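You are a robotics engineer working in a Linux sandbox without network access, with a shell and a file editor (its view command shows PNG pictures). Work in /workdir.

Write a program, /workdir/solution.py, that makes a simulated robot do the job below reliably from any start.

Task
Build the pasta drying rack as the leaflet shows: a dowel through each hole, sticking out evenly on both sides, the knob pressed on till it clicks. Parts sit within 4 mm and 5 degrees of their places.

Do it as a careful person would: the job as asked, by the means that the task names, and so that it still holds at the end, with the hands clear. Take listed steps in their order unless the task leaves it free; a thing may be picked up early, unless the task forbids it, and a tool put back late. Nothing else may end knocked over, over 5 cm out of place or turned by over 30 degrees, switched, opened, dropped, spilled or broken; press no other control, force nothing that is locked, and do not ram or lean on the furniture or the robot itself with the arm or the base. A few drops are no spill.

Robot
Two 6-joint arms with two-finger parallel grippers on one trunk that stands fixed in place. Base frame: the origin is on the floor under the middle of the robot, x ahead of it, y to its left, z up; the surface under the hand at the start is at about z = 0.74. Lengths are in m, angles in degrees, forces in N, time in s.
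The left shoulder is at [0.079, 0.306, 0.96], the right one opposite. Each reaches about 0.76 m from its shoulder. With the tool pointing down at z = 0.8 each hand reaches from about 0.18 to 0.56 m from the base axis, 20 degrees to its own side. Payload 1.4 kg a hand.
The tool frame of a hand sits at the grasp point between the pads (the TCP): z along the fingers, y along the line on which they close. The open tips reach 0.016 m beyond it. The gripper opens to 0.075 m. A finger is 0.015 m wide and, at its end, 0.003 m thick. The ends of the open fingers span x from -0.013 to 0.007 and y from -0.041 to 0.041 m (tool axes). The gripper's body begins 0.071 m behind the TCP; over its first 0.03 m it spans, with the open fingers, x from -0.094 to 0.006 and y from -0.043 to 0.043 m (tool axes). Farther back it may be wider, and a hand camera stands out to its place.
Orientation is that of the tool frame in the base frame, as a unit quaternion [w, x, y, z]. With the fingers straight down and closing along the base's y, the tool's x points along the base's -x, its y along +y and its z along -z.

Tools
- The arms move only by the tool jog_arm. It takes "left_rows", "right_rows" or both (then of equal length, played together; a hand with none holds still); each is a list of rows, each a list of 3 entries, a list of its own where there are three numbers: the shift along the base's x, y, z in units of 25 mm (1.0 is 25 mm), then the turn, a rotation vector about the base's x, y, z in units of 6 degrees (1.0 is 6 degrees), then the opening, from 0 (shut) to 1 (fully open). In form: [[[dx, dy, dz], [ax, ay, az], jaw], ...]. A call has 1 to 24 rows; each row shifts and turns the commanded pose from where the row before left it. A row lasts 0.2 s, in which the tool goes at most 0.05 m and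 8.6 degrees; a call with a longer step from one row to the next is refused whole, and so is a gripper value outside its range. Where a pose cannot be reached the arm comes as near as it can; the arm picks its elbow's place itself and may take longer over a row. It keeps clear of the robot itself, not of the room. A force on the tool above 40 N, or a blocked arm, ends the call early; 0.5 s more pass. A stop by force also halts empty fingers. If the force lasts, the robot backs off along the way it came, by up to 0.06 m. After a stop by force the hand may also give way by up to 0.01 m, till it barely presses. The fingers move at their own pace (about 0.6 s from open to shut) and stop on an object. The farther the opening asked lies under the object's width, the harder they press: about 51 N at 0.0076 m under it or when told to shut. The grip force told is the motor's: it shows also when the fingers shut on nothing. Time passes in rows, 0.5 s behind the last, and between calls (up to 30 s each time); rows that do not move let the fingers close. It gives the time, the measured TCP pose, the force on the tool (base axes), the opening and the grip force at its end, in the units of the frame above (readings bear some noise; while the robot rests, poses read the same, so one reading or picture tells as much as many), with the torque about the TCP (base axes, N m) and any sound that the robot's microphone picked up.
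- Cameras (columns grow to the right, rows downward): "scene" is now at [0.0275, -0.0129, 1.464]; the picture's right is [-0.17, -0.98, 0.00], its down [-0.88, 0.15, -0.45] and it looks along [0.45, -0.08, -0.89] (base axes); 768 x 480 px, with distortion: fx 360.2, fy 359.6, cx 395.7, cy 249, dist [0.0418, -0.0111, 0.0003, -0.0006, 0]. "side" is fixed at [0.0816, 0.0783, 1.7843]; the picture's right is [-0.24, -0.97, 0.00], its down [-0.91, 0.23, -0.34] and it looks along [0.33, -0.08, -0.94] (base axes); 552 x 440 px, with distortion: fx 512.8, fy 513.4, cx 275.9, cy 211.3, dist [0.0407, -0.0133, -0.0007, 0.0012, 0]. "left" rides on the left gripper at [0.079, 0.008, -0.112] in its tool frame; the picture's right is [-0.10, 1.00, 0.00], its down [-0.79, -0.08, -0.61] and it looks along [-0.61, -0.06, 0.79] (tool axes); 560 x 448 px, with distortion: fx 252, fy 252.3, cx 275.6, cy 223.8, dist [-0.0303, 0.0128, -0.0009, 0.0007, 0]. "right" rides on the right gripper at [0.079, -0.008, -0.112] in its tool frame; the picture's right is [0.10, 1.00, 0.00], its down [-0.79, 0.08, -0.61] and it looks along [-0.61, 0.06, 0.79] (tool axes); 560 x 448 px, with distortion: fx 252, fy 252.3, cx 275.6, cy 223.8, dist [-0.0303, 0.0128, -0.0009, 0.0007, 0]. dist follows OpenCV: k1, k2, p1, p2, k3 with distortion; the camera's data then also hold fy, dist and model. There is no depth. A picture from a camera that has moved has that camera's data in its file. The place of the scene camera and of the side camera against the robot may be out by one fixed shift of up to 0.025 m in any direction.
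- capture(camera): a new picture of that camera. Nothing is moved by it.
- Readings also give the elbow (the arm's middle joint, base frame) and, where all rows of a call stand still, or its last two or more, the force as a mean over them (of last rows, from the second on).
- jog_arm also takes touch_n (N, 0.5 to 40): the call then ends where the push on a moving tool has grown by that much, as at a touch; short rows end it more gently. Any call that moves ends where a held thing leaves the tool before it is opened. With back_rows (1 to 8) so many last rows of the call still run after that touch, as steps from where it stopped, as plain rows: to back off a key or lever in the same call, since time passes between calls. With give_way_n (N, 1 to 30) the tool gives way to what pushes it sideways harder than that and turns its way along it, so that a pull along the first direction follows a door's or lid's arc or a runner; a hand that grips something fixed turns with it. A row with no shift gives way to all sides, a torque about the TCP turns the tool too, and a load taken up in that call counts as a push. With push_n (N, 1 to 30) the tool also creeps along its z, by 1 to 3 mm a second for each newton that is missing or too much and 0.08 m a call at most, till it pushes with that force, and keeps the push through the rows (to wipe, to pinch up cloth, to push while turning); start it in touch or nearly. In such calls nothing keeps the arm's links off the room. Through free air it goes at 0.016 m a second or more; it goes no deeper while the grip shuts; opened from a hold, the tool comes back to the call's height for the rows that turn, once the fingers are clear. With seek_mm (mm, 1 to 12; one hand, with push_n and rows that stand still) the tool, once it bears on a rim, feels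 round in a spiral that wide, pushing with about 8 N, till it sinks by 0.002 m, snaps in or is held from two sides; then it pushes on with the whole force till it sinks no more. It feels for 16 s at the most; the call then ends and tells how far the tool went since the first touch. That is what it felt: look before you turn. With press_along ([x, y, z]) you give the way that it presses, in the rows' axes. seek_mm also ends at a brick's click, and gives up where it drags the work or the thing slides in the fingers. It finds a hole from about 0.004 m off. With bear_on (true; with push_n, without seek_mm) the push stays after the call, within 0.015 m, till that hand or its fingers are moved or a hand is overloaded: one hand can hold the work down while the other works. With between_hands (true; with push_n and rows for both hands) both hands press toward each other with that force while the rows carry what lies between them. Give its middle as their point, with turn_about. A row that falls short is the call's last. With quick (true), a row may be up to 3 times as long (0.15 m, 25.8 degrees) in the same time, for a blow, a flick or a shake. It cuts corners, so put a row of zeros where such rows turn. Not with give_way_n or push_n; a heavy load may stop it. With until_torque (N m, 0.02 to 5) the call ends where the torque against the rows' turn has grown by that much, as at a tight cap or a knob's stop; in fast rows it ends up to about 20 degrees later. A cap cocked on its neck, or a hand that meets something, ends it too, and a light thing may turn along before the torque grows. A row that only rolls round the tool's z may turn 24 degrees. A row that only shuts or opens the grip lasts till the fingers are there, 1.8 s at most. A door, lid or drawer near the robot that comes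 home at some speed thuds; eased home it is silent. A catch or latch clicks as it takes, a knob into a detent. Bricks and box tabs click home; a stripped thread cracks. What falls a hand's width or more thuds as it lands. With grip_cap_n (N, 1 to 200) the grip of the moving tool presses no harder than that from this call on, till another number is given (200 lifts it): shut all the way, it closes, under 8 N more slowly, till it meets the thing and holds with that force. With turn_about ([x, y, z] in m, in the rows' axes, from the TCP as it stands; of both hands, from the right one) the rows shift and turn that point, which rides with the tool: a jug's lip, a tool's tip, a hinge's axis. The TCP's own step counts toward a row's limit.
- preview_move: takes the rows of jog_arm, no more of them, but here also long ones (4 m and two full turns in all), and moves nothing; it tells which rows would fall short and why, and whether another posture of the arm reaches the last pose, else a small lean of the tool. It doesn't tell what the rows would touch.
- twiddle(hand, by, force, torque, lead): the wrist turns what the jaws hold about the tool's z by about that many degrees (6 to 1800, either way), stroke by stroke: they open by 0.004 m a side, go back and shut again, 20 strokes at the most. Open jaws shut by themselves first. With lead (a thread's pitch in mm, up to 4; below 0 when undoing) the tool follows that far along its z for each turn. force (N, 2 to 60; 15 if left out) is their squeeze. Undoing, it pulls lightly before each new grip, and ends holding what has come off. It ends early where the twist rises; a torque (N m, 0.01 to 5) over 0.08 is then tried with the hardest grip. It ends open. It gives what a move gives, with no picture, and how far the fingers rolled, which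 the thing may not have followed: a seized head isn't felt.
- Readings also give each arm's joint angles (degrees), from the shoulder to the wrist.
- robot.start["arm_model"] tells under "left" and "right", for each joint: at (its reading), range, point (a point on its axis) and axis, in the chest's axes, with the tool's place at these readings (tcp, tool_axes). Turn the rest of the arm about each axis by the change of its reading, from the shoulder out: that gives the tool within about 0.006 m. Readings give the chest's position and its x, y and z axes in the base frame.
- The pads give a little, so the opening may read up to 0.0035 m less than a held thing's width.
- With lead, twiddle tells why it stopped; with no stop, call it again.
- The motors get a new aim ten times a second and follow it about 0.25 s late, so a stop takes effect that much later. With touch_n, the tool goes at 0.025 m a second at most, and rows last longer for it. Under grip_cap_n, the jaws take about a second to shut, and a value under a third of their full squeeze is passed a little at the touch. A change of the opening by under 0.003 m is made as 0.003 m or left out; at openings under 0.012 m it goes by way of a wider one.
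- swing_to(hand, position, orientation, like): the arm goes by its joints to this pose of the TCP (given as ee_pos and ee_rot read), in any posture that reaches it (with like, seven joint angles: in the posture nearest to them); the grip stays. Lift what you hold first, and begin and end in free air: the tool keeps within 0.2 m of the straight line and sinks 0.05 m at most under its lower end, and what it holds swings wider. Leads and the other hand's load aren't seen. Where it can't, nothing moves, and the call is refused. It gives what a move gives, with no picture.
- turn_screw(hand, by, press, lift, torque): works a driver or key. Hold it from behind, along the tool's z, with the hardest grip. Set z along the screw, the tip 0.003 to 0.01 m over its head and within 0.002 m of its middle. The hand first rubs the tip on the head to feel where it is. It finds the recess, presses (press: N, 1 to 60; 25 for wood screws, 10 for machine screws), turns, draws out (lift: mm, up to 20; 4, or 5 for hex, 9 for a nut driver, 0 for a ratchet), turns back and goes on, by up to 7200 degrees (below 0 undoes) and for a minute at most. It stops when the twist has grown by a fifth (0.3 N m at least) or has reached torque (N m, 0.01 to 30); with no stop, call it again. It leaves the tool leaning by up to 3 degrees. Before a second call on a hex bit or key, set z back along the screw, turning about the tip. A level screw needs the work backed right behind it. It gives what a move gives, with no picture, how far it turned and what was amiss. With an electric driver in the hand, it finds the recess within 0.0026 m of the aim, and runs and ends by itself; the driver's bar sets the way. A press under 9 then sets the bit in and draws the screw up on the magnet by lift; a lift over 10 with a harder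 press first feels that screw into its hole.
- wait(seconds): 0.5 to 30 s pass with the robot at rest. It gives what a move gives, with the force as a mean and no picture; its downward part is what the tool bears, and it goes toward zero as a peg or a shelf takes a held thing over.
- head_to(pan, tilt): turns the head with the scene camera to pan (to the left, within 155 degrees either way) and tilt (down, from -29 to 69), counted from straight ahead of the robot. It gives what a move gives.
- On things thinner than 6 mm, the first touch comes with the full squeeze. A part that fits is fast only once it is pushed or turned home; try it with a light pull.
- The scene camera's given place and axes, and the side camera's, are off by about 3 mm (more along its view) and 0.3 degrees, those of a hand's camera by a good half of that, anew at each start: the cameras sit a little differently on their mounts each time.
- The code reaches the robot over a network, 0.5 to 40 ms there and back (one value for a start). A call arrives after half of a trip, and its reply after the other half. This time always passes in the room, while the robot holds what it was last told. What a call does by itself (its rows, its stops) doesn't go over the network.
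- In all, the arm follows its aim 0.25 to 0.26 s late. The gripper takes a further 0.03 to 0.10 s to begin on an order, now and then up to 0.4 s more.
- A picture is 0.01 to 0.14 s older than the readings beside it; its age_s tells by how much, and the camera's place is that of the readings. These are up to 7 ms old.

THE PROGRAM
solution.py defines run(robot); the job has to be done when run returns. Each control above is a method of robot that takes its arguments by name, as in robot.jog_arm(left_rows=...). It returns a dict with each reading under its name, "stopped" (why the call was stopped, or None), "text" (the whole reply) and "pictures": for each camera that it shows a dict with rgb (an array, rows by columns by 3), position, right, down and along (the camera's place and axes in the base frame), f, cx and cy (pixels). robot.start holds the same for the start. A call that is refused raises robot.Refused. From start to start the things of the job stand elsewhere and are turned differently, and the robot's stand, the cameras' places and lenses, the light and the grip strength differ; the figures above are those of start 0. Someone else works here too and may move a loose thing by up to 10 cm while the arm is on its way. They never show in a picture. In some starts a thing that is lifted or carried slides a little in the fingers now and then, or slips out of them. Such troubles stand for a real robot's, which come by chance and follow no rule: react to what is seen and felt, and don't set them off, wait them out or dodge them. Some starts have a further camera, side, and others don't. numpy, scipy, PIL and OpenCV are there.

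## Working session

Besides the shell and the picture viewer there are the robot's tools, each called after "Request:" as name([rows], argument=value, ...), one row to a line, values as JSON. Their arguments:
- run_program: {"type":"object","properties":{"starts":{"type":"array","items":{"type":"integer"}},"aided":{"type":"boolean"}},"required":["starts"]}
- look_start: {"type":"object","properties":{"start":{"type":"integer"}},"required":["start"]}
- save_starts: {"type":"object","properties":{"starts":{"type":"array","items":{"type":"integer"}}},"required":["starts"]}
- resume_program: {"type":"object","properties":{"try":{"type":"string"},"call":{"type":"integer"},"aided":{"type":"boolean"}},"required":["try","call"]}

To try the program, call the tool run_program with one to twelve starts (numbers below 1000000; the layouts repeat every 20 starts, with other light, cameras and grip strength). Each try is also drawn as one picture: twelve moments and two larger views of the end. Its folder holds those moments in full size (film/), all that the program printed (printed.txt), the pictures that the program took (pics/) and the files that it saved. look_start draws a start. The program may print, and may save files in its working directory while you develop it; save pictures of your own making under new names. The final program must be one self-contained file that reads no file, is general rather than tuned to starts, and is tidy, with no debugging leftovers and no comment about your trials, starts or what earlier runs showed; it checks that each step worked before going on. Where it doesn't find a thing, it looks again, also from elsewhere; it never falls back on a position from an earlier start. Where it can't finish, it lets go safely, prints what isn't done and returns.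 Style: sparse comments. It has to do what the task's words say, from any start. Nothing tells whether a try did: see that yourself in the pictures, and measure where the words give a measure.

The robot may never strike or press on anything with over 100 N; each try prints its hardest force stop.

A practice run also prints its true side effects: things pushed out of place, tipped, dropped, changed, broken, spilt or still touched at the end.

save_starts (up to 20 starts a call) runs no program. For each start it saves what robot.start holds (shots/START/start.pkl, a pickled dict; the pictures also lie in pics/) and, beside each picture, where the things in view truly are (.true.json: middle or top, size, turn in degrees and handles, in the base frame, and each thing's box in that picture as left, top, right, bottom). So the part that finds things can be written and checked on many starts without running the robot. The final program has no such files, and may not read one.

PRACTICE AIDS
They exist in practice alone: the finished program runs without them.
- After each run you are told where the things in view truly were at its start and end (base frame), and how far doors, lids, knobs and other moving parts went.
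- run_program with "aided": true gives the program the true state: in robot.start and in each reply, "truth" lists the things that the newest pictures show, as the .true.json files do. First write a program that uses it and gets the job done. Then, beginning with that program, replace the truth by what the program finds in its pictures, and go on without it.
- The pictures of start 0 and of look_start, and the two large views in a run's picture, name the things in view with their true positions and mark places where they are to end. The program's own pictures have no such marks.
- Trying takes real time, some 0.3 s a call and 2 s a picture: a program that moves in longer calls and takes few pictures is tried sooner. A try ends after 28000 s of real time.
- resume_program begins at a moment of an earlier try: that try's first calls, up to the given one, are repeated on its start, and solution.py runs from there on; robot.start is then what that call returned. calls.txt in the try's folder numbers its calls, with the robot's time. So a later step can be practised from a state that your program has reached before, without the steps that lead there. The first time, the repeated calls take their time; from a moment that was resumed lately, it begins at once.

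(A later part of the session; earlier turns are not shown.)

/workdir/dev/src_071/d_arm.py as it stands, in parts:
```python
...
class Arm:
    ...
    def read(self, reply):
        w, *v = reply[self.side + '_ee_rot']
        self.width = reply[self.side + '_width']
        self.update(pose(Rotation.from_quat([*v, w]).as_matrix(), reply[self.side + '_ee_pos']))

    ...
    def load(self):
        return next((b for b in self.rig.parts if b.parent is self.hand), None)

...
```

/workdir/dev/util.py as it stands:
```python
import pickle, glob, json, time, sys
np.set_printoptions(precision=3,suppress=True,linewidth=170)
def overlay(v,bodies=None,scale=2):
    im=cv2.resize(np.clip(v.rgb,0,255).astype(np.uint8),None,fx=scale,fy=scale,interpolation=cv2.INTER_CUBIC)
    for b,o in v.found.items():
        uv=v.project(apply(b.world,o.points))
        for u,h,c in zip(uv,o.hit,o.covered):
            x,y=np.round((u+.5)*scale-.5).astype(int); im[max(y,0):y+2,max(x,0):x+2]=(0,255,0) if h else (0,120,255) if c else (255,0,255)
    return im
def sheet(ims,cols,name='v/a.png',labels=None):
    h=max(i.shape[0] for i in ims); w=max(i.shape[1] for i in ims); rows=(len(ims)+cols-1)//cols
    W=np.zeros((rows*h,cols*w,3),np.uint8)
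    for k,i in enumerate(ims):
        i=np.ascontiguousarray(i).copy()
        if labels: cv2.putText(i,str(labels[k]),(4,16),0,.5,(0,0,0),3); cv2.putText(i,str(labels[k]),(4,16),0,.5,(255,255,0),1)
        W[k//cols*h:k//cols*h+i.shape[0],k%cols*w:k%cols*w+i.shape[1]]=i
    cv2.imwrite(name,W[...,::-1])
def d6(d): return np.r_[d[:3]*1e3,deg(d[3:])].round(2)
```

Request:
run_program(starts=[50])

```text
start 50: the program ran to its end; ended at 1001 s after 806 calls; force stops 0; side effects: none; picture: runs/071_start50/film.png
truly, at the start (base frame, m): rack foot middle [0.456, -0.109, 0.755], turned -94.0 degrees; rack post middle [0.487, 0.031, 0.754], turned -91.0 degrees; long dowel middle [0.424, 0.222, 0.757], turned 12.0 degrees; long dowel middle [0.433, 0.183, 0.757], turned 12.0 degrees; long dowel middle [0.481, -0.302, 0.757], turned -9.0 degrees; long dowel middle [0.475, -0.342, 0.757], turned -9.0 degrees; long dowel middle [0.441, 0.144, 0.757], turned 12.0 degrees; long dowel middle [0.449, 0.106, 0.757], turned 12.0 degrees; long dowel middle [0.469, -0.381, 0.757], turned -9.0 degrees; long dowel middle [0.462, -0.42, 0.757], turned -9.0 degrees; red knob middle [0.581, -0.126, 0.756], turned -94.0 degrees; gingerbread man middle [0.345, 0.468, 0.778], turned -90.0 degrees; short peppermint stick middle [0.37, 0.412, 0.769], turned -90.0 degrees; fir tree cookie middle [0.395, 0.468, 0.779], turned -90.0 degrees; short peppermint stick middle [0.42, 0.412, 0.769], turned -90.0 degrees; surfboard cookie middle [0.445, 0.468, 0.783], turned -90.0 degrees
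truly, at the end (base frame, m): rack foot middle [0.439, -0.118, 0.755], turned -136.0 degrees; rack post middle [0.439, -0.118, 0.889], turned -136.0 degrees; long dowel middle [0.439, -0.118, 0.976], turned 44.0 degrees; long dowel middle [0.439, -0.119, 0.928], turned 44.0 degrees; long dowel middle [0.439, -0.118, 0.856], turned -46.0 degrees; long dowel middle [0.439, -0.118, 0.904], turned -45.0 degrees; long dowel middle [0.439, -0.119, 0.88], turned 44.0 degrees; long dowel middle [0.439, -0.119, 0.832], turned 44.0 degrees; long dowel middle [0.44, -0.119, 0.952], turned -46.0 degrees; long dowel middle [0.439, -0.117, 1.0], turned -46.0 degrees; red knob middle [0.439, -0.118, 1.036], turned -169.0 degrees; gingerbread man middle [0.345, 0.468, 0.778], turned -90.0 degrees; short peppermint stick middle [0.37, 0.412, 0.769], turned -90.0 degrees; fir tree cookie middle [0.395, 0.468, 0.779], turned -90.0 degrees; cookie rack middle [0.395, 0.45, 0.747], turned -90.0 degrees; short peppermint stick middle [0.42, 0.412, 0.769], turned -90.0 degrees
```

```bash
cd /workdir && md5sum solution.py && cat runs/071_start50/printed.txt; ls runs/071_start50
```

```text
318a98e173f2d75748aaaf4df4b71f7e  solution.py
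calls.txt
film
film.png
pics
printed.txt
solution.py
```

View /workdir/runs/071_start50/film.png

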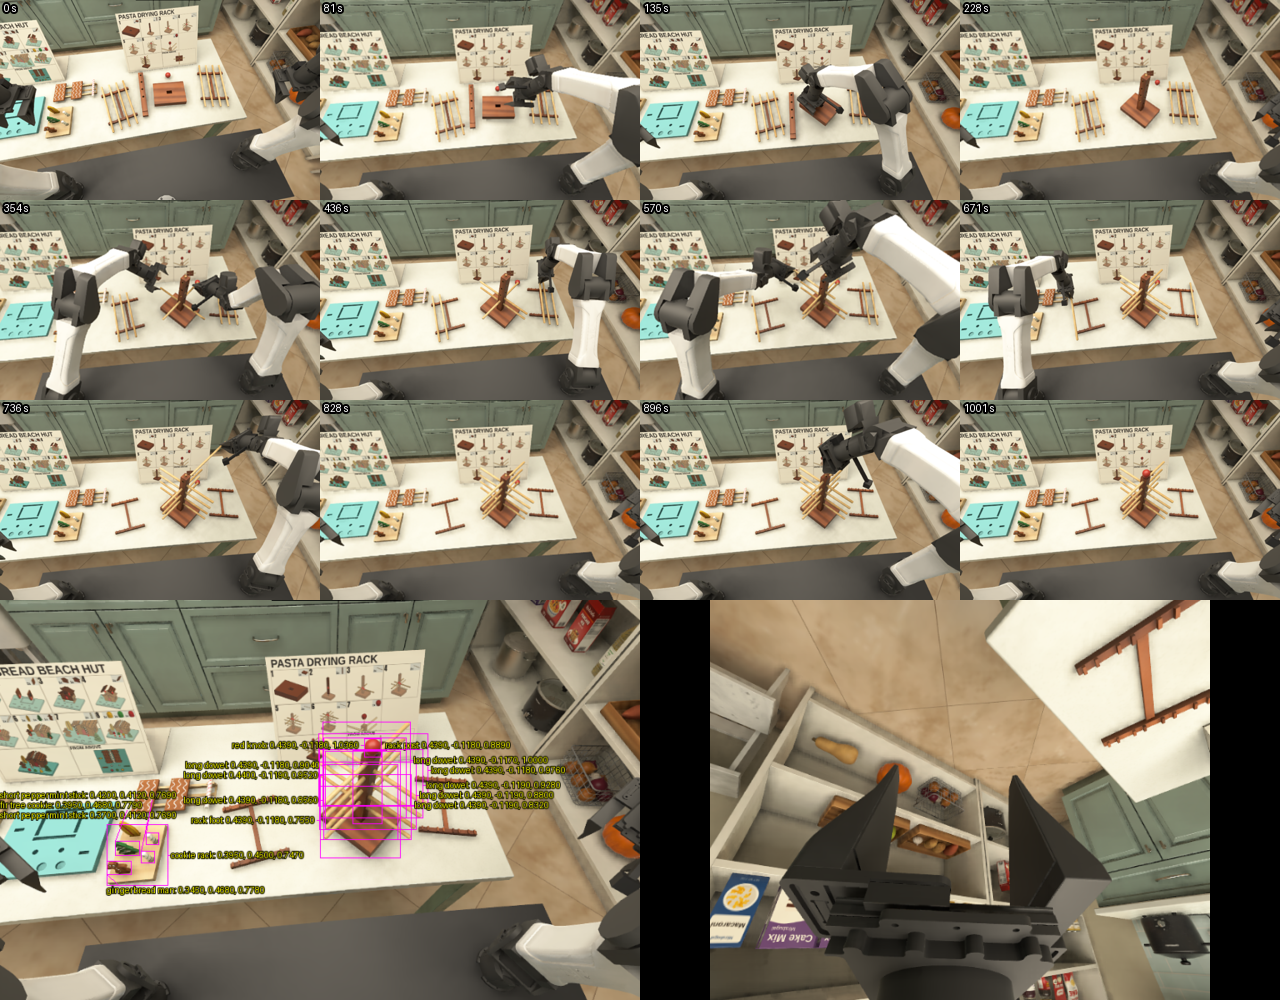

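Request:
run_program(starts=[51,52,53,54,55])

```text
start 51: the program ran to its end; ended at 1288 s after 986 calls; force stops 0; side effects: none; picture: runs/072_start51/film.png
truly, at the start (base frame, m): rack foot middle [0.305, -0.154, 0.755], turned 22.0 degrees; rack post middle [0.343, -0.019, 0.754], turned -89.0 degrees; long dowel middle [0.377, 0.172, 0.757], turned 2.0 degrees; long dowel middle [0.378, 0.132, 0.757], turned 2.0 degrees; long dowel middle [0.371, -0.354, 0.757], turned -13.0 degrees; long dowel middle [0.363, -0.393, 0.757], turned -13.0 degrees; long dowel middle [0.379, 0.092, 0.757], turned 2.0 degrees; long dowel middle [0.381, 0.053, 0.757], turned 2.0 degrees; long dowel middle [0.354, -0.432, 0.757], turned -13.0 degrees; long dowel middle [0.345, -0.47, 0.757], turned -13.0 degrees; red knob middle [0.446, -0.279, 0.756], turned 130.0 degrees; dowel rest middle [0.379, 0.113, 0.748], turned -88.0 degrees; dowel rest middle [0.358, -0.412, 0.748], turned -103.0 degrees; long peppermint stick middle [0.465, 0.246, 0.758], turned -90.0 degrees; short peppermint stick middle [0.27, 0.362, 0.769], turned -90.0 degrees; short peppermint stick middle [0.32, 0.362, 0.769], turned -90.0 degrees
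truly, at the end (base frame, m): rack foot middle [0.354, -0.174, 0.755], turned 44.0 degrees; rack post middle [0.354, -0.173, 0.889], turned -136.0 degrees; long dowel middle [0.353, -0.174, 0.976], turned 44.0 degrees; long dowel middle [0.356, -0.173, 0.928], turned 45.0 degrees; long dowel middle [0.354, -0.173, 0.856], turned -47.0 degrees; long dowel middle [0.355, -0.173, 0.904], turned -46.0 degrees; long dowel middle [0.355, -0.173, 0.88], turned 44.0 degrees; long dowel middle [0.353, -0.175, 0.832], turned 44.0 degrees; long dowel middle [0.354, -0.173, 0.952], turned -46.0 degrees; long dowel middle [0.355, -0.175, 1.0], turned -46.0 degrees; red knob middle [0.354, -0.173, 1.036], turned 115.0 degrees; gingerbread man middle [0.245, 0.418, 0.778], turned -90.0 degrees; fir tree cookie middle [0.295, 0.418, 0.779], turned -90.0 degrees; surfboard cookie middle [0.345, 0.418, 0.783], turned -90.0 degrees; short peppermint stick middle [0.27, 0.362, 0.769], turned -90.0 degrees; cookie rack middle [0.295, 0.4, 0.747], turned -90.0 degrees
Trying again because the dowels keep shifting.

start 52: the program ran to its end; ended at 1062 s after 815 calls; force stops 0; side effects: none; picture: runs/072_start52/film.png
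truly, at the start (base frame, m): rack foot middle [0.462, 0.044, 0.755], turned 157.0 degrees; rack post middle [0.363, 0.175, 0.754], turned -90.0 degrees; long dowel middle [0.425, 0.377, 0.757], turned 3.0 degrees; long dowel middle [0.427, 0.337, 0.757], turned 3.0 degrees; long dowel middle [0.398, -0.174, 0.757], turned -1.0 degrees; long dowel middle [0.397, -0.214, 0.757], turned -1.0 degrees; long dowel middle [0.43, 0.297, 0.757], turned 3.0 degrees; long dowel middle [0.432, 0.258, 0.757], turned 3.0 degrees; long dowel middle [0.396, -0.254, 0.757], turned -1.0 degrees; long dowel middle [0.396, -0.293, 0.757], turned -1.0 degrees; red knob middle [0.312, -0.045, 0.756], turned 155.0 degrees; dowel rest middle [0.428, 0.317, 0.748], turned -87.0 degrees; dowel rest middle [0.397, -0.234, 0.748], turned -91.0 degrees; long peppermint stick middle [0.515, 0.446, 0.758], turned -90.0 degrees; short peppermint stick middle [0.32, 0.562, 0.769], turned -90.0 degrees; short peppermint stick middle [0.37, 0.562, 0.769], turned -90.0 degrees
truly, at the end (base frame, m): rack foot middle [0.486, 0.046, 0.755], turned -135.0 degrees; rack post middle [0.486, 0.046, 0.889], turned -135.0 degrees; long dowel middle [0.486, 0.046, 0.976], turned 45.0 degrees; long dowel middle [0.487, 0.046, 0.928], turned -135.0 degrees; long dowel middle [0.487, 0.045, 0.856], turned 135.0 degrees; long dowel middle [0.487, 0.045, 0.904], turned 136.0 degrees; long dowel middle [0.488, 0.047, 0.88], turned -135.0 degrees; long dowel middle [0.487, 0.046, 0.832], turned -135.0 degrees; long dowel middle [0.486, 0.046, 0.952], turned 135.0 degrees; long dowel middle [0.486, 0.045, 1.0], turned 135.0 degrees; red knob middle [0.486, 0.046, 1.036], turned 154.0 degrees; short peppermint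 stick middle [0.32, 0.562, 0.769], turned -90.0 degrees; gingerbread man middle [0.295, 0.618, 0.778], turned -90.0 degrees; short peppermint stick middle [0.37, 0.562, 0.769], turned -90.0 degrees; fir tree cookie middle [0.345, 0.618, 0.779], turned -90.0 degrees; cookie rack middle [0.345, 0.6, 0.747], turned -90.0 degrees

start 53: the program ran to its end; ended at 1063 s after 849 calls; force stops 0; side effects: none; picture: runs/072_start53/film.png
truly, at the start (base frame, m): rack foot middle [0.456, -0.011, 0.755], turned -90.0 degrees; rack post middle [0.38, 0.123, 0.754], turned -94.0 degrees; long dowel middle [0.392, 0.325, 0.757], turned 1.0 degrees; long dowel middle [0.392, 0.285, 0.757], turned 1.0 degrees; long dowel middle [0.453, -0.204, 0.757], turned 6.0 degrees; long dowel middle [0.457, -0.244, 0.757], turned 6.0 degrees; long dowel middle [0.392, 0.245, 0.757], turned 1.0 degrees; long dowel middle [0.393, 0.206, 0.757], turned 1.0 degrees; long dowel middle [0.461, -0.284, 0.757], turned 6.0 degrees; long dowel middle [0.465, -0.323, 0.757], turned 6.0 degrees; red knob middle [0.355, -0.059, 0.756], turned 93.0 degrees; dowel rest middle [0.459, -0.264, 0.748], turned -84.0 degrees; dowel rest middle [0.392, 0.266, 0.748], turned -89.0 degrees; leaflet middle [0.681, 0.053, 0.873], turned -91.0 degrees; long peppermint stick middle [0.515, 0.396, 0.758], turned -90.0 degrees; short peppermint stick middle [0.32, 0.512, 0.769], turned -90.0 degrees
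truly, at the end (base frame, m): rack foot middle [0.4, -0.028, 0.755], turned -136.0 degrees; rack post middle [0.4, -0.028, 0.889], turned -137.0 degrees; long dowel middle [0.399, -0.03, 0.976], turned 43.0 degrees; long dowel middle [0.4, -0.028, 0.928], turned 43.0 degrees; long dowel middle [0.399, -0.027, 0.855], turned -48.0 degrees; long dowel middle [0.401, -0.029, 0.904], turned -47.0 degrees; long dowel middle [0.401, -0.028, 0.88], turned 43.0 degrees; long dowel middle [0.4, -0.029, 0.832], turned 42.0 degrees; long dowel middle [0.399, -0.028, 0.952], turned -47.0 degrees; long dowel middle [0.4, -0.028, 1.0], turned 134.0 degrees; red knob middle [0.4, -0.028, 1.036], turned 122.0 degrees; short peppermint stick middle [0.32, 0.512, 0.769], turned -90.0 degrees; gingerbread man middle [0.295, 0.568, 0.778], turned -90.0 degrees; fir tree cookie middle [0.345, 0.568, 0.779], turned -90.0 degrees; short peppermint stick middle [0.37, 0.512, 0.769], turned -90.0 degrees; cookie rack middle [0.345, 0.55, 0.747], turned -90.0 degrees
Trying again because something is in the way of the left hand.

start 54: the program ran to its end; ended at 1177 s after 924 calls; force stops 0; side effects: none; picture: runs/072_start54/film.png
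truly, at the start (base frame, m): rack foot middle [0.375, -0.06, 0.755], turned 166.0 degrees; rack post middle [0.293, 0.068, 0.754], turned -90.0 degrees; long dowel middle [0.34, 0.275, 0.757], turned 0.0 degrees; long dowel middle [0.34, 0.235, 0.757], turned 0.0 degrees; long dowel middle [0.334, -0.263, 0.757], turned -9.0 degrees; long dowel middle [0.328, -0.302, 0.757], turned -9.0 degrees; long dowel middle [0.34, 0.195, 0.757], turned 0.0 degrees; long dowel middle [0.34, 0.156, 0.757], turned 0.0 degrees; long dowel middle [0.322, -0.342, 0.757], turned -9.0 degrees; long dowel middle [0.316, -0.38, 0.757], turned -9.0 degrees; red knob middle [0.233, 0.0, 0.756], turned -2.0 degrees; dowel rest middle [0.325, -0.321, 0.748], turned -99.0 degrees; dowel rest middle [0.34, 0.216, 0.748], turned -90.0 degrees; long peppermint stick middle [0.415, 0.346, 0.758], turned -90.0 degrees; leaflet middle [0.594, -0.06, 0.873], turned -90.0 degrees; gingerbread roof middle [0.415, 0.431, 0.755], turned -90.0 degrees
truly, at the end (base frame, m): rack foot middle [0.303, -0.082, 0.755], turned -135.0 degrees; rack post middle [0.303, -0.082, 0.889], turned -134.0 degrees; long dowel middle [0.304, -0.081, 0.976], turned 45.0 degrees; long dowel middle [0.304, -0.081, 0.928], turned 46.0 degrees; long dowel middle [0.302, -0.081, 0.856], turned -44.0 degrees; long dowel middle [0.303, -0.081, 0.904], turned -44.0 degrees; long dowel middle [0.303, -0.081, 0.88], turned 46.0 degrees; long dowel middle [0.304, -0.081, 0.832], turned 46.0 degrees; long dowel middle [0.304, -0.083, 0.952], turned -44.0 degrees; long dowel middle [0.303, -0.082, 1.0], turned -44.0 degrees; red knob middle [0.303, -0.082, 1.036], turned 58.0 degrees; gingerbread man middle [0.195, 0.518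, 0.778], turned -90.0 degrees; fir tree cookie middle [0.245, 0.518, 0.779], turned -90.0 degrees; short peppermint stick middle [0.22, 0.462, 0.769], turned -90.0 degrees; surfboard cookie middle [0.295, 0.518, 0.783], turned -90.0 degrees; short peppermint stick middle [0.27, 0.462, 0.769], turned -90.0 degrees
Trying again because there is no free way for the left arm.

start 55: the program ran to its end; ended at 979 s after 789 calls; force stops 0; side effects: none; picture: runs/072_start55/film.png
truly, at the start (base frame, m): rack foot middle [0.399, -0.017, 0.755], turned -85.0 degrees; rack post middle [0.388, 0.113, 0.754], turned -88.0 degrees; long dowel middle [0.365, 0.318, 0.757], turned -1.0 degrees; long dowel middle [0.364, 0.278, 0.757], turned -1.0 degrees; long dowel middle [0.391, -0.213, 0.757], turned 6.0 degrees; long dowel middle [0.395, -0.253, 0.757], turned 6.0 degrees; long dowel middle [0.363, 0.238, 0.757], turned -1.0 degrees; long dowel middle [0.362, 0.199, 0.757], turned -1.0 degrees; long dowel middle [0.399, -0.293, 0.757], turned 6.0 degrees; long dowel middle [0.403, -0.332, 0.757], turned 6.0 degrees; red knob middle [0.533, -0.048, 0.756], turned 91.0 degrees; dowel rest middle [0.363, 0.258, 0.748], turned -91.0 degrees; dowel rest middle [0.397, -0.273, 0.748], turned -84.0 degrees; leaflet middle [0.684, -0.04, 0.873], turned -92.0 degrees; long peppermint stick middle [0.515, 0.396, 0.758], turned -90.0 degrees
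truly, at the end (base frame, m): rack foot middle [0.411, -0.036, 0.755], turned -134.0 degrees; rack post middle [0.411, -0.036, 0.889], turned -134.0 degrees; long dowel middle [0.411, -0.036, 0.976], turned 46.0 degrees; long dowel middle [0.411, -0.035, 0.928], turned 46.0 degrees; long dowel middle [0.411, -0.036, 0.856], turned -44.0 degrees; long dowel middle [0.411, -0.036, 0.904], turned -44.0 degrees; long dowel middle [0.412, -0.036, 0.88], turned 45.0 degrees; long dowel middle [0.41, -0.037, 0.832], turned 44.0 degrees; long dowel middle [0.411, -0.036, 0.952], turned -44.0 degrees; long dowel middle [0.41, -0.036, 1.0], turned -44.0 degrees; red knob middle [0.411, -0.036, 1.036], turned 166.0 degrees; gingerbread man middle [0.295, 0.568, 0.778], turned -90.0 degrees; short peppermint stick middle [0.32, 0.512, 0.769], turned -90.0 degrees; fir tree cookie middle [0.345, 0.568, 0.779], turned -90.0 degrees; short peppermint stick middle [0.37, 0.512, 0.769], turned -90.0 degrees; cookie rack middle [0.345, 0.55, 0.747], turned -90.0 degrees
```

```bash
cd /workdir && md5sum solution.py && for s in 51 53 54; do echo == $s; cat runs/072_start$s/printed.txt; wc -l runs/072_start$s/calls.txt; ls runs/072_start$s/pics | wc -l; done; head -30 runs/072_start53/calls.txt | cut -c1-200; grep -n "wait" runs/072_start5[134]/calls.txt | cut -c1-200
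```

```text
318a98e173f2d75748aaaf4df4b71f7e  solution.py
== 51
Trying again because the dowels keep shifting.
986 runs/072_start51/calls.txt
664
== 53
Trying again because something is in the way of the left hand.
849 runs/072_start53/calls.txt
626
== 54
Trying again because there is no free way for the left arm.
924 runs/072_start54/calls.txt
632
1 0.2 s preview_move
2 3.7 s jog_arm
3 3.8 s preview_move
4 7.9 s jog_arm
5 9.0 s head_to
6 10.0 s wait
7 10.0 s capture
8 29.6 s preview_move
9 34.9 s jog_arm
10 35.6 s jog_arm
11 35.7 s capture
12 36.2 s preview_move
13 41.6 s jog_arm
14 43.0 s jog_arm
15 43.0 s capture
16 44.0 s preview_move
17 46.1 s jog_arm
18 46.2 s capture
19 47.3 s preview_move
20 52.6 s jog_arm
21 55.4 s jog_arm
22 55.4 s capture
23 55.9 s preview_move
24 60.5 s jog_arm
25 60.6 s preview_move
26 66.0 s jog_arm
27 67.7 s jog_arm
28 67.7 s capture
29 68.2 s preview_move
30 70.1 s jog_arm
runs/072_start51/calls.txt:6:6 9.8 s wait
runs/072_start51/calls.txt:891:891 1158.0 s wait
runs/072_start51/calls.txt:986:986 1287.6 s wait
runs/072_start53/calls.txt:6:6 10.0 s wait
runs/072_start53/calls.txt:101:101 162.1 s wait
runs/072_start53/calls.txt:849:849 1062.8 s wait
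runs/072_start54/calls.txt:6:6 9.6 s wait
runs/072_start54/calls.txt:683:683 865.4 s wait
runs/072_start54/calls.txt:924:924 1176.7 s wait
```

```bash
cd /workdir && cat src/d_arm.py
```

```text
# ---------------------------------------------------------------- arms

OPENING = 0.075
PARKED = rad([-50, -10, 115, 60, 90, 0])
LEVERS = np.array([0.45, 0.45, 0.4, 0.25, 0.2, 0.15])
STIFFNESS = np.array([330, 330, 450, 13, 13, 13])
FINGER = np.array([[-0.003, 0.002, 0.006, 0.009], [-0.006, 0.002, -0.008, 0.012], [-0.014, 0.004, -0.026, 0.017],
                   [-0.012, 0.010, -0.048, 0.018], [-0.04, 0.008, -0.05, 0.018], [-0.012, 0.014, -0.068, 0.02],
                   [-0.046, 0.014, -0.068, 0.02], [-0.078, 0.012, -0.068, 0.02]])
FINGERTIPS = [0, 1, len(FINGER), len(FINGER) + 1]
PALM = np.array([[x, y, -0.082, 0.022] for x in (-0.015, -0.073) for y in (-0.033, 0, 0.033)]
                + [[-0.044, 0, z, 0.034] for z in (-0.11, -0.145, -0.185)])
STALK = np.array([[x, 0, -0.125, 0.011] for x in (0.0, 0.02, 0.04, 0.06)] + [[0.085, 0, -0.12, 0.022]])
LINKS = [(4, 4, 0, 0.055), (3, 3, 0, 0.045), (2, 2, 0, 0.065), (1, 2, 0.7, 0.05),
         (2, 3, 0.25, 0.048), (2, 3, 0.5, 0.048), (2, 3, 0.75, 0.048)]
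SHOULDER = [(0, 0, 0, 0.052), (1, 1, 0, 0.05), (1, 2, 0.17, 0.045), (1, 2, 0.35, 0.045)]
UPPER_ARM = [(1, 2, s, 0.055) for s in np.arange(0, 1, 0.125)]


class Trouble(Exception):
    pass


class Slipped(Trouble):
    pass


def travel(a, b):
    return norm((a - b) * LEVERS, axis=-1)


def hand_beads(width):
    finger = FINGER + [0, width / 2, 0, 0]
    return np.vstack([finger, finger * [1, -1, 1, 1], PALM])


def carried(T, beads):
    P = apply(T, beads[:, :3])
    return np.concatenate([P, np.broadcast_to(beads[:, 3:], P.shape[:-1] + (1,))], -1)


def strung(P, links):
    """Spheres between the joints' points."""
    return np.stack([np.insert(P[..., a, :] * (1 - s) + P[..., b, :] * s, 3, r, -1) for a, b, s, r in links], -2)


def headroom(beads):
    """Height above whatever may lie on the table."""
    return (beads[..., 2] - beads[..., 3]).min(-1) - TABLE - 0.03


class Obstacles:
    """The solids of some bodies, and spheres."""

    def __init__(self, bodies, beads=()):
        solids = [(b.world, *s) for b in bodies for s in b.shape.solids]
        back = inv([T @ shift((lo + hi) / 2) for T, lo, hi, _ in solids]).astype(np.float32)
        self.R, self.p = back[:, :3, :3].transpose(2, 1, 0).reshape(3, -1), back[:, :3, 3].T
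        self.half = np.array([(hi - lo) / 2 for _, lo, hi, _ in solids], np.float32).T
        self.radius, self.beads = np.array([s[3] for s in solids], np.float32), np.array(beads, np.float32)

    def distance(self, beads):
        P = beads[..., :3].reshape(-1, 3).astype(np.float32)
        d = abs((P @ self.R).reshape(len(P), *self.p.shape) + self.p) - self.half
        out = np.maximum(d, 0)
        d = (np.sqrt((out * out).sum(1)) + np.minimum(d.max(1), 0) - self.radius).min(1)
        if len(self.beads):
            c = self.beads[:, :3]
            apart = np.sqrt(np.maximum((P * P).sum(1)[:, None] - 2 * P @ c.T + (c * c).sum(1), 0))
            d = np.minimum(d, (apart - self.beads[:, 3]).min(1) - 0.012)
        return (d.reshape(beads.shape[:-1]) - beads[..., 3]).min(-1)


class Arm:
    def __init__(self, rig, side, reply):
        self.rig, self.side, belief = rig, side, rig.belief
        self.chain = Chain(reply['arm_model'][side], reply['chest position'])
        self.flange = belief.forget(Flange(self.chain), np.diag(rad([0.9, 0.9, 0.9, 2.0, 2.0, 2.0]) ** 2))
        self.hand = belief.forget(Body(np.eye(4), self.flange), spread(0.9, 0.2))
        self.told = None
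        self.read(reply)
        self.mount = inv(self.told) @ camera_pose(reply['pictures'][side])
        self.eye = belief.forget(Body(self.mount.copy(), self.hand), spread(1.5, 0.2))
        self.aim, self.jaw, self.balks = self.told, self.width, []

    def read(self, reply):
        w, *v = reply[self.side + '_ee_rot']
        self.width = reply[self.side + '_width']
        self.update(pose(Rotation.from_quat([*v, w]).as_matrix(), reply[self.side + '_ee_pos']))

    def update(self, told):
        """Play and sag are learnt from pictures, but hold only near where they were seen."""
        if self.told is not None:
            d = gap(told, self.told)
            way = norm(d[:3]) + 0.2 * norm(d[3:])
            keep = np.exp(-way / 0.12) * (1 - 0.05 * ramp(way, 0.0005, 0.002))
            self.hand.T = nudge(np.eye(4), keep * gap(self.hand.T, np.eye(4)))
            self.rig.belief.fade(self.hand, keep, (1 - keep ** 2) * spread(0.9, 0.2))
        self.told = told
        self.flange.q = self.chain.inverse(told)
        self.flange.step(0.0)

    @property
    def T(self):
        return self.hand.world

    @property
    def q(self):
        return self.flange.q

    @property
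    def other(self):
        return self.rig.arms[self is self.rig.arms[0]]

    @property
    def load(self):
        return next((b for b in self.rig.parts if b.parent is self.hand), None)

    def joints(self, T):
        """The joint readings at which the hand truly has this pose."""
        return self.chain.inverse(T @ inv(self.hand.T)) - self.flange.offsets

    def error(self, T):
        return gap(self.chain.forward(self.joints(T))[0], self.told)

    def beads(self, q, width=None, loaded=True):
        """Spheres that fill the arm and what it holds."""
        T, P, _ = self.chain.forward(q + self.flange.offsets)
        own = [hand_beads(self.width if width is None else width), STALK]
        own += [carried(inv(self.T) @ b.world, b.shape.beads) for b in self.rig.things if loaded and b.rides_on(self.hand)]
        return np.concatenate([carried(T @ self.hand.T, np.vstack(own)), strung(P, LINKS)], -2)

    def bulk(self):
        """Spheres round the whole arm as it stands, without its load."""
        P = self.chain.forward(self.q + self.flange.offsets)[1]
        return np.vstack([self.beads(self.q, loaded=False), strung(P, UPPER_ARM)])

    def tuck(self, q, width):
        """The room between the hand and the robot's own body, which the robot reckons from the readings."""
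        T, P, _ = self.chain.forward(q)
        hand, shoulder = carried(T, np.vstack([hand_beads(width), STALK[-1:]])), strung(P, SHOULDER)[..., None, :]
        apart = norm(hand[..., None, :, :3] - shoulder[..., :3], axis=-1) - hand[..., None, :, 3] - shoulder[..., 3]
        return np.minimum(apart.min((-1, -2)), self.rig.trunk.distance(hand) - 0.005)

    def obstacles(self, skip=(), beads=()):
        return Obstacles([b for b in self.rig.standing + self.rig.fixtures if b not in skip and not b.rides_on(self.hand)], beads)

    def comfort(self, T, obstacles, width, loaded=False):
        """Degrees or millimetres to spare at the worst pose of each sequence; the fingertips may go close."""
        Q = self.joints(T)
        spare = self.chain.margin(Q).min(-1) - 4
        for q in self.balks:
            spare = np.minimum(spare, 1 + 250 * travel(Q, q).min(-1))
        good = spare > 0
        if good.any():
            beads = self.beads(Q[good], width, loaded)
            beads[..., FINGERTIPS, 3] -= 0.008
            room = np.minimum(obstacles.distance(beads), 2 * self.tuck(Q[good], width))
            spare[good] = np.minimum(spare[good], 1000 * room.min(-1))
        return 30 * np.tanh(spare / 30)

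    def rows(self, aims):
        steps = gap(np.array(aims), np.array([self.aim, *aims[:-1]]))
        jaw = min(self.jaw / OPENING, 1.0)
        return {self.side + '_rows': [[(d[:3] / 0.025).tolist(), (deg(d[3:]) / 6).tolist(), jaw] for d in steps]}

    def reaches(self, aims):
        with suppress(self.rig.robot.Refused):
            return 'fall short' not in self.rig.robot.preview_move(**self.rows(aims[::-(len(aims) // 24 + 1)][::-1]))['text']

    def play(self, aims, rest=2):
        """Send the arm through these commanded poses, one row each."""
        aims = list(aims) + [[self.aim, *aims][-1]] * rest
        for k in range(0, len(aims), 24):
            reply = self.rig.call('jog_arm', **self.rows(aims[k:k + 24]))
            stopped = reply['stopped'] or 'out of reach' in reply['text'] and 'out of reach'
            self.aim = self.told if stopped else aims[k:k + 24][-1]
            self.rig.feel()
            if stopped:
                self.balks.append(self.q)
                raise Trouble(f'the {self.side} arm was stopped: {stopped}')

    def shift(self, d, pace=0.02, rest=2):
        d = np.r_[d, np.zeros(6 - len(d))]
        n = int(max(norm(d[:3]) / pace, norm(d[3:]) / min(6 * pace, rad(7)))) + 1
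        self.play([nudge(self.aim, d * k / n) for k in range(1, n + 1)], rest)

    def line(self, T, pace=0.012):
        self.shift(self.error(T), pace)

    def settle(self, T, within=0.0012):
        self.line(T)
        for _ in range(3):
            d = self.error(T)
            if norm(d[:3]) > 0.009:
                raise Trouble(f'something is in the way of the {self.side} hand')
            if norm(d[:3]) > within or norm(d[3:]) > 6 * within:
                self.shift(d, rest=1)

    def twist(self, move):
        """Shift the held dowel while rolling it to and fro, which eases it through a tight hole."""
        def rolled(part, degrees):
            return shift(np.multiply.outer(part, move)) @ self.load.world @ spin(X, degrees) @ inv(self.load.T)

        angles, cycles = np.outer([-1, 1], [7, 12, 17, 22]), int(norm(move) / 0.012) + 1
        obstacles = self.obstacles(beads=self.other.bulk())
        free = self.comfort(rolled([0, 1], angles.reshape(-1, 1)), obstacles, self.width).reshape(2, -1) > 0
        left, right = np.maximum((abs(angles) * free.cumprod(1)).max(1), 4)
        t = np.linspace(0, 1, 20 * cycles + 1)[1:]
        wave = np.interp(np.sin(2 * np.pi * cycles * t), [-1, 0, 1], [-left, 0, right])
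        self.play(nudge(self.aim, self.error(rolled(t, wave))))

    def grip(self, width):
        self.jaw = width
        try:
            self.play([])
        except Slipped:
            raise
        except Trouble:
            self.play([])

    def bear(self, force, steady):
        """Add to the force on what the hand holds, by bending the soft joints, and keep it over the steady pose."""
        q = self.chain.inverse(self.aim) + force @ self.chain.jacobian(self.q)[:3] / STIFFNESS
        drift = gap(steady, self.told) * [1, 1, 0, 1, 1, 1]
        self.shift(gap(self.chain.forward(q)[0], self.aim) + 0.6 * drift, 0.004, 1)

    def route(self, goal, clearance):
        """Joint-space waypoints to the goal that keep clear of everything, or None."""
        obstacles, ends = self.obstacles(beads=self.other.bulk()), np.array([self.q, goal])

        def room(Q):
            width = max(self.width, self.jaw)
            beads = self.beads(Q, width)
            return np.stack([obstacles.distance(beads), headroom(beads), self.tuck(Q, width) + 0.005], -1)

        def clear(Q):
            need = np.minimum(clearance, (at_ends - 0.002 + 0.12 * travel(Q[:, None], ends)[..., None]).min(1))
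            return (room(Q) >= need).all(1)

        def free(a, b):
            return clear(np.linspace(a, b, int(travel(a, b) / 0.012) + 2)).all()

        at_ends = room(ends)
        if at_ends[1, 0] < min(at_ends[0, 0], -0.01) or self.chain.margin(goal) < 1:
            return None
        if free(*ends):
            return [goal]
        rng, first, last = self.rig.rng, [], []
        for scatter in (0.25, 0.5):
            T = self.chain.forward(ends)[0][rng.integers(2, size=300)]
            away = rng.normal(size=(300, 3)) * 0.15 * scatter + 0.05 * Z - T[:, :3, 2] * rng.uniform(0, 0.12, (300, 1))
            vias = ends[0] + rng.uniform(size=(500, 1)) * (goal - ends[0]) + rng.normal(size=(500, 6)) * scatter
            vias = np.vstack([self.chain.inverse(shift(away) @ T), vias + rad([0, -15, -5, 0, 0, 0])])
            vias = vias[self.chain.margin(vias) > 4]
            vias = vias[clear(vias)]
            vias = vias[np.argsort(travel(vias[:, None], ends).sum(1))]
            for via in np.vstack([vias[:80], vias[80::4]]):
                a, b = free(ends[0], via), free(via, goal)
                if a and b:
                    return [via, goal]
                pairs = [(via, q) for q in last if a] + [(p, via) for p in first if b]
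                for p, q in sorted(pairs, key=lambda pair: travel(*pair))[:6]:
                    if free(p, q):
                        return [p, q, goal]
                first, last = first + [via] * int(a), last + [via] * int(b)
        return None

    def trace(self, path):
        aims, start = [], self.chain.inverse(self.aim)
        for end in path:
            n, excess = 0, 2
            while excess > 1:
                n = max(n + 1, int(n * excess))
                leg = self.chain.forward(np.linspace(start, end, n + 1))[0]
                steps = gap(leg[1:], leg[:-1])
                excess = max(norm(steps[:, :3], axis=1).max() / 0.035, norm(steps[:, 3:], axis=1).max() / rad(8))
            aims, start = aims + list(leg[1:]) + [leg[-1]], end
        return aims

    def go(self, goal):
        """Move through free air to a pose or to joint angles."""
        goal = self.joints(goal) if goal.ndim == 2 else goal
        for clearance in (0.022, 0.04, 0.011):
            path = self.route(goal, clearance)
            if path and self.reaches(aims := self.trace(path)):
                return self.play(aims)
        self.balks.append(goal)
        raise Trouble(f'there is no free way for the {self.side} arm')

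    def park(self):
        if self.load is None and travel(self.q, PARKED) > 0.03:
            self.go(PARKED)

    def back_off(self):
        """Get clear of what is near, by the straight move that leaves most room."""
        ways = unit(np.array([Z, X + 0.6 * Z, -self.T[:3, 2], Z - self.T[:3, 2]]))
        moves = ways[:, None] * np.array([0.04, 0.02])[:, None]
        T = shift(moves.reshape(-1, 1, 3) * [[0.5], [1]]) @ self.T
        obstacles = self.obstacles(beads=self.other.bulk())
        ease = self.comfort(T.reshape(-1, 1, 4, 4), obstacles, self.width, True).reshape(-1, 2).sum(1)
        self.shift(moves.reshape(-1, 3)[np.argmax(ease + 3 * np.repeat(ways[:, 2], 2))])

    def viewpoints(self, points, near, far, sweep=(), count=9000):
        """Free postures in which this hand's camera sees all the points, and the camera's places in them."""
        rng, points = self.rig.rng, np.atleast_2d(points)
        toward = unit(rng.normal(size=(count, 3)) * [1, 1, 0.7] + 0.5 * unit(points[0] - self.chain.base) - 0.7 * Z)
        side = unit(np.cross(Z, toward))
        R = np.stack([np.cross(side, toward), side, toward], -1) @ turn(Z, rng.normal(size=count) * 70)
        R = R @ turn(Y, rng.uniform(6, 50, count)) @ turn(X, rng.uniform(-25, 25, count))
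        eyes = points.mean(0) - toward * rng.uniform(near, far, (count, 1))
        T = pose(R, eyes - R @ self.eye.T[:3, 3])
        Q, C = self.joints(T), apply(inv(T @ self.eye.T), points)
        keep = (self.chain.margin(Q) > 8) & (abs(C[..., :2]) < C[..., 2:] * [0.95, 0.78]).all((1, 2))
        Q, T, eyes, other = Q[keep], T[keep], eyes[keep], self.other.bulk()
        keep = (sight(self.eye.T[:3, 3], apply(inv(T), points), hand_beads(OPENING)) > 0.003).all(1)
        keep &= (sight(eyes, points, other) > 0).all(1)
        Q, eyes = Q[keep], eyes[keep]
        beads = self.beads(Q, OPENING)
        keep = (self.obstacles(beads=np.vstack([other, *sweep])).distance(beads) > 0.025) & (headroom(beads) > 0.01)
        keep &= self.tuck(Q, OPENING) > 0.01
        if keep.sum() < 25 and count < 30000:
            return self.viewpoints(points, near, 1.1 * far, sweep, 4 * count)
        return Q[keep], eyes[keep]

    def visit(self, Q, score):
        """Go to the best of these postures that can be got to."""
        self.jaw = OPENING
        for k in np.argsort(-score)[:6]:
            try:
                self.go(Q[k])
                return k
            except Slipped:
                raise
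            except Trouble:
                continue
        raise Trouble(f'the {self.side} camera has no place to look from')
```

```bash
cd /workdir && sed -n 78,125p runs/072_start53/calls.txt | paste - - - ; ls runs/072_start53/pics | sed -n 20,60p | paste - - - - - -; ls runs/072_start53/film; cat dev/sh.py
```

```text
78 132.3 s preview_move	79 135.2 s jog_arm	80 135.3 s capture
81 135.3 s capture	82 137.2 s jog_arm	83 138.2 s jog_arm
84 139.9 s jog_arm	85 141.1 s jog_arm	86 142.6 s jog_arm
87 142.6 s capture	88 142.8 s preview_move	89 148.2 s jog_arm
90 148.9 s jog_arm	91 148.9 s preview_move	92 153.3 s jog_arm
93 153.3 s capture	94 153.3 s capture	95 153.5 s capture
96 155.8 s jog_arm	97 155.9 s capture	98 157.6 s jog_arm
99 158.5 s jog_arm	100 160.0 s jog_arm	101 162.1 s wait
102 162.1 s preview_move	103 166.8 s jog_arm	104 166.9 s capture
105 172.6 s preview_move	106 177.7 s jog_arm	107 177.7 s capture
108 177.8 s capture	109 178.0 s capture	110 179.6 s jog_arm
111 180.6 s jog_arm	112 181.5 s jog_arm	113 181.5 s capture
114 183.2 s jog_arm	115 184.1 s jog_arm	116 185.3 s jog_arm
117 186.4 s jog_arm	118 187.6 s jog_arm	119 187.6 s capture
120 187.6 s capture	121 188.4 s preview_move	122 193.4 s jog_arm
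123 193.4 s capture	124 193.5 s capture	125 193.6 s capture
036_right.png	039_right.json	039_right.png	044_right.json	044_right.png	048_right.json
048_right.png	052_scene.json	052_scene.png	056_right.json	056_right.png	057_scene.json
057_scene.png	058_right.json	058_right.png	060_right.json	060_right.png	067_right.json
067_right.png	068_scene.json	068_scene.png	071_right.json	071_right.png	072_scene.json
072_scene.png	073_right.json	073_right.png	074_scene.json	074_scene.png	080_right.json
080_right.png	083_right.json	083_right.png	085_right.json	085_right.png	091_right.json
091_right.png	092_scene.json	092_scene.png	095_right.json	095_right.png	
00_0s.png
01_87s.png
02_167s.png
03_260s.png
04_373s.png
05_449s.png
06_590s.png
07_704s.png
08_778s.png
09_849s.png
10_991s.png
11_1063s.png
import sys,glob,cv2,numpy as np
exec(open('/workdir/dev/util.py').read())
d=glob.glob(f'/workdir/runs/{sys.argv[1]}*')[0]; sc=float(sys.argv[2]); cols=int(sys.argv[3])
fs=[f for n in sys.argv[4:] for f in sorted(glob.glob(f'{d}/o{int(n):02d}_*')+glob.glob(f'{d}/o{int(n):03d}_*'))]
fs=list(dict.fromkeys(fs))
sheet([cv2.resize(cv2.imread(f)[...,::-1],None,fx=sc,fy=sc,interpolation=cv2.INTER_AREA) for f in fs],cols,'/workdir/v/a.png',[f.split('/')[-1] for f in fs])
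```

```bash
cd /workdir && sed -n 660,720p runs/072_start54/calls.txt | paste - - - - ; sed -n 640,986p runs/072_start51/calls.txt | awk '{printf "%s:%s:%s ", $1,int($2),substr($4,1,1)}' | fold -w 220
```

```text
660 828.0 s jog_arm	661 828.2 s preview_move	662 832.5 s jog_arm	663 832.5 s capture
664 833.0 s preview_move	665 835.3 s jog_arm	666 835.3 s capture	667 836.2 s preview_move
668 840.3 s jog_arm	669 840.4 s preview_move	670 844.1 s jog_arm	671 844.1 s capture
672 845.0 s preview_move	673 846.7 s jog_arm	674 846.7 s capture	675 847.2 s preview_move
676 850.9 s jog_arm	677 850.9 s preview_move	678 855.1 s jog_arm	679 855.1 s capture
680 855.6 s preview_move	681 859.5 s jog_arm	682 859.6 s capture	683 865.4 s wait
684 865.6 s preview_move	685 870.9 s jog_arm	686 871.9 s jog_arm	687 871.9 s capture
688 872.1 s preview_move	689 876.4 s jog_arm	690 876.4 s capture	691 876.9 s preview_move
692 878.8 s jog_arm	693 878.8 s capture	694 879.8 s preview_move	695 884.3 s jog_arm
696 884.4 s preview_move	697 888.3 s jog_arm	698 888.3 s capture	699 889.5 s preview_move
700 891.6 s jog_arm	701 891.7 s capture	702 892.2 s preview_move	703 895.8 s jog_arm
704 895.9 s preview_move	705 900.8 s jog_arm	706 900.8 s capture	707 901.4 s preview_move
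708 904.3 s jog_arm	709 904.3 s capture	710 904.9 s preview_move	711 909.8 s jog_arm
712 909.8 s preview_move	713 914.4 s jog_arm	714 914.4 s capture	715 916.4 s jog_arm
716 916.5 s capture	717 918.5 s jog_arm	718 919.5 s jog_arm	719 920.6 s jog_arm
720 921.1 s preview_move			
640:816:p 641:822:j 642:823:j 643:823:p 644:827:j 645:827:c 646:829:j 647:830:j 648:830:c 649:832:j 650:833:j 651:834:j 652:835:p 653:840:j 654:842:j 655:842:c 656:843:j 657:844:j 658:844:c 659:846:j 660:847:j 661:848:j 
662:849:c 663:849:c 664:850:p 665:854:j 666:854:p 667:858:j 668:858:c 669:859:p 670:861:j 671:861:c 672:861:p 673:867:j 674:867:p 675:871:j 676:871:c 677:871:p 678:873:j 679:873:c 680:874:p 681:877:j 682:877:p 683:883:j 
684:883:j 685:883:c 686:884:p 687:886:j 688:886:c 689:886:p 690:892:j 691:894:j 692:894:p 693:898:j 694:898:c 695:900:j 696:901:j 697:901:c 698:903:j 699:904:j 700:904:p 701:910:j 702:912:j 703:912:c 704:913:j 705:914:j 
706:914:c 707:916:j 708:917:j 709:919:j 710:919:c 711:919:c 712:919:p 713:925:j 714:927:j 715:927:p 716:929:j 717:929:c 718:930:p 719:931:j 720:931:c 721:932:p 722:935:j 723:935:p 724:941:j 725:942:j 726:942:c 727:944:j 
728:945:j 729:945:c 730:946:j 731:947:j 732:948:j 733:949:j 734:950:j 735:951:p 736:954:j 737:954:c 738:955:j 739:956:j 740:956:c 741:958:j 742:959:j 743:961:j 744:961:c 745:961:c 746:962:p 747:965:j 748:965:p 749:967:j 
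750:967:c 751:967:p 752:970:j 753:971:c 754:971:p 755:976:j 756:976:p 757:980:j 758:980:c 759:981:p 760:982:j 761:982:c 762:983:p 763:987:j 764:987:p 765:993:j 766:995:j 767:995:c 768:996:p 769:997:j 770:998:c 771:998:p 
772:1000:j 773:1000:c 774:1001:p 775:1003:j 776:1003:c 777:1003:p 778:1008:j 779:1010:j 780:1010:p 781:1014:j 782:1014:c 783:1017:j 784:1017:c 785:1019:j 786:1020:j 787:1021:j 788:1022:j 789:1023:j 790:1023:p 791:1029:j 
792:1031:j 793:1031:c 794:1032:j 795:1033:j 796:1033:c 797:1035:j 798:1036:j 799:1038:j 800:1038:c 801:1038:c 802:1039:p 803:1043:j 804:1043:p 805:1046:j 806:1046:c 807:1046:p 808:1049:j 809:1049:c 810:1050:p 811:1055:j 
812:1057:j 813:1057:p 814:1062:j 815:1063:j 816:1064:c 817:1064:p 818:1066:j 819:1066:c 820:1067:p 821:1071:j 822:1071:p 823:1076:j 824:1076:c 825:1077:p 826:1080:j 827:1080:c 828:1080:p 829:1086:j 830:1087:j 831:1087:c 
832:1089:j 833:1090:j 834:1090:c 835:1092:j 836:1093:j 837:1094:j 838:1095:j 839:1096:j 840:1097:p 841:1101:j 842:1101:c 843:1103:j 844:1104:j 845:1104:c 846:1105:j 847:1107:j 848:1108:j 849:1108:c 850:1108:c 851:1109:p 
852:1114:j 853:1116:j 854:1116:p 855:1119:j 856:1119:c 857:1120:p 858:1122:j 859:1122:c 860:1123:p 861:1126:j 862:1126:c 863:1128:j 864:1128:c 865:1130:j 866:1131:j 867:1132:j 868:1132:p 869:1137:j 870:1139:j 871:1140:c 
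872:1141:j 873:1142:j 874:1142:c 875:1143:j 876:1143:c 877:1145:j 878:1145:c 879:1146:j 880:1147:j 881:1147:c 882:1149:j 883:1149:c 884:1150:j 885:1150:c 886:1152:j 887:1153:j 888:1155:j 889:1155:c 890:1155:c 891:1158:w 
892:1158:p 893:1163:j 894:1165:j 895:1165:p 896:1168:j 897:1169:c 898:1169:p 899:1174:j 900:1175:j 901:1175:c 902:1175:p 903:1178:j 904:1178:c 905:1178:p 906:1183:j 907:1183:p 908:1187:j 909:1187:c 910:1188:p 911:1190:j 
912:1190:c 913:1190:p 914:1195:j 915:1195:c 916:1197:j 917:1197:c 918:1198:j 919:1199:j 920:1200:j 921:1201:j 922:1202:j 923:1204:j 924:1204:c 925:1204:c 926:1204:p 927:1209:j 928:1209:c 929:1209:c 930:1210:p 931:1215:j 
932:1217:j 933:1217:c 934:1217:c 935:1218:j 936:1218:c 937:1219:c 938:1220:j 939:1220:c 940:1220:c 941:1220:p 942:1225:j 943:1225:c 944:1225:c 945:1227:j 946:1227:c 947:1227:c 948:1228:j 949:1228:c 950:1228:c 951:1233:j 
952:1235:j 953:1235:c 954:1235:c 955:1236:j 956:1238:j 957:1239:j 958:1240:j 959:1242:j 960:1243:j 961:1245:j 962:1245:p 963:1249:j 964:1249:p 965:1252:j 966:1252:c 967:1253:p 968:1255:j 969:1255:c 970:1255:p 971:1261:j 
972:1263:j 973:1263:p 974:1266:j 975:1267:c 976:1267:p 977:1271:j 978:1271:p 979:1276:j 980:1278:j 981:1278:c 982:1278:p 983:1284:j 984:1285:j 985:1286:h 986:1287:w 
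```

```bash
cd /workdir && ls runs/072_start53/pics/*.png | sed -n 28,48p | xargs -n1 basename | paste - - - - - - - ; python - <<'E'
import json,glob
for f in sorted(glob.glob('/workdir/runs/072_start53/pics/*.json'))[28:46]:
    d=json.load(open(f)); print(f.split('/')[-1], d.get('position'), d.get('time'))
E
```

```text
091_right.png	092_scene.png	095_right.png	096_scene.png	103_right.png	110_left.png	111_scene.png
112_left.png	114_left.png	122_scene.png	126_left.png	127_scene.png	128_left.png	132_left.png
139_left.png	140_scene.png	143_left.png	144_scene.png	145_left.png	146_scene.png	150_right.png
092_scene.json [0.0358, -0.0073, 1.4706] None
095_right.json [0.3035, -0.0749, 0.9222] None
096_scene.json [0.0358, -0.0073, 1.4706] None
103_right.json [0.3039, -0.0733, 0.9177] None
110_left.json [0.3039, 0.129, 0.9365] None
111_scene.json [0.0357, -0.0073, 1.4706] None
112_left.json [0.3039, 0.129, 0.9365] None
114_left.json [0.3518, 0.1119, 0.9147] None
122_scene.json [0.0357, -0.0073, 1.4706] None
126_left.json [0.393, 0.1076, 0.9296] None
127_scene.json [0.0357, -0.0073, 1.4706] None
128_left.json [0.3931, 0.1076, 0.9296] None
132_left.json [0.391, 0.108, 0.9078] None
139_left.json [0.3931, 0.1096, 0.9139] None
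140_scene.json [0.0357, -0.0073, 1.4706] None
143_left.json [0.3045, 0.0683, 0.895] None
144_scene.json [0.0357, -0.0073, 1.4706] None
145_left.json [0.3045, 0.0683, 0.895] None
```

```bash
cd /workdir && python - <<'E'
import cv2,numpy as np
exec(open('dev/util.py').read())
d='runs/072_start53/pics/'
fs=['110_left.png','114_left.png','111_scene.png','122_scene.png','126_left.png','132_left.png']
ims=[cv2.resize(cv2.imread(d+f)[...,::-1],(560,400)) for f in fs]
sheet(ims,3,'v/a.png',fs)
E
```

```text
(no output)
```

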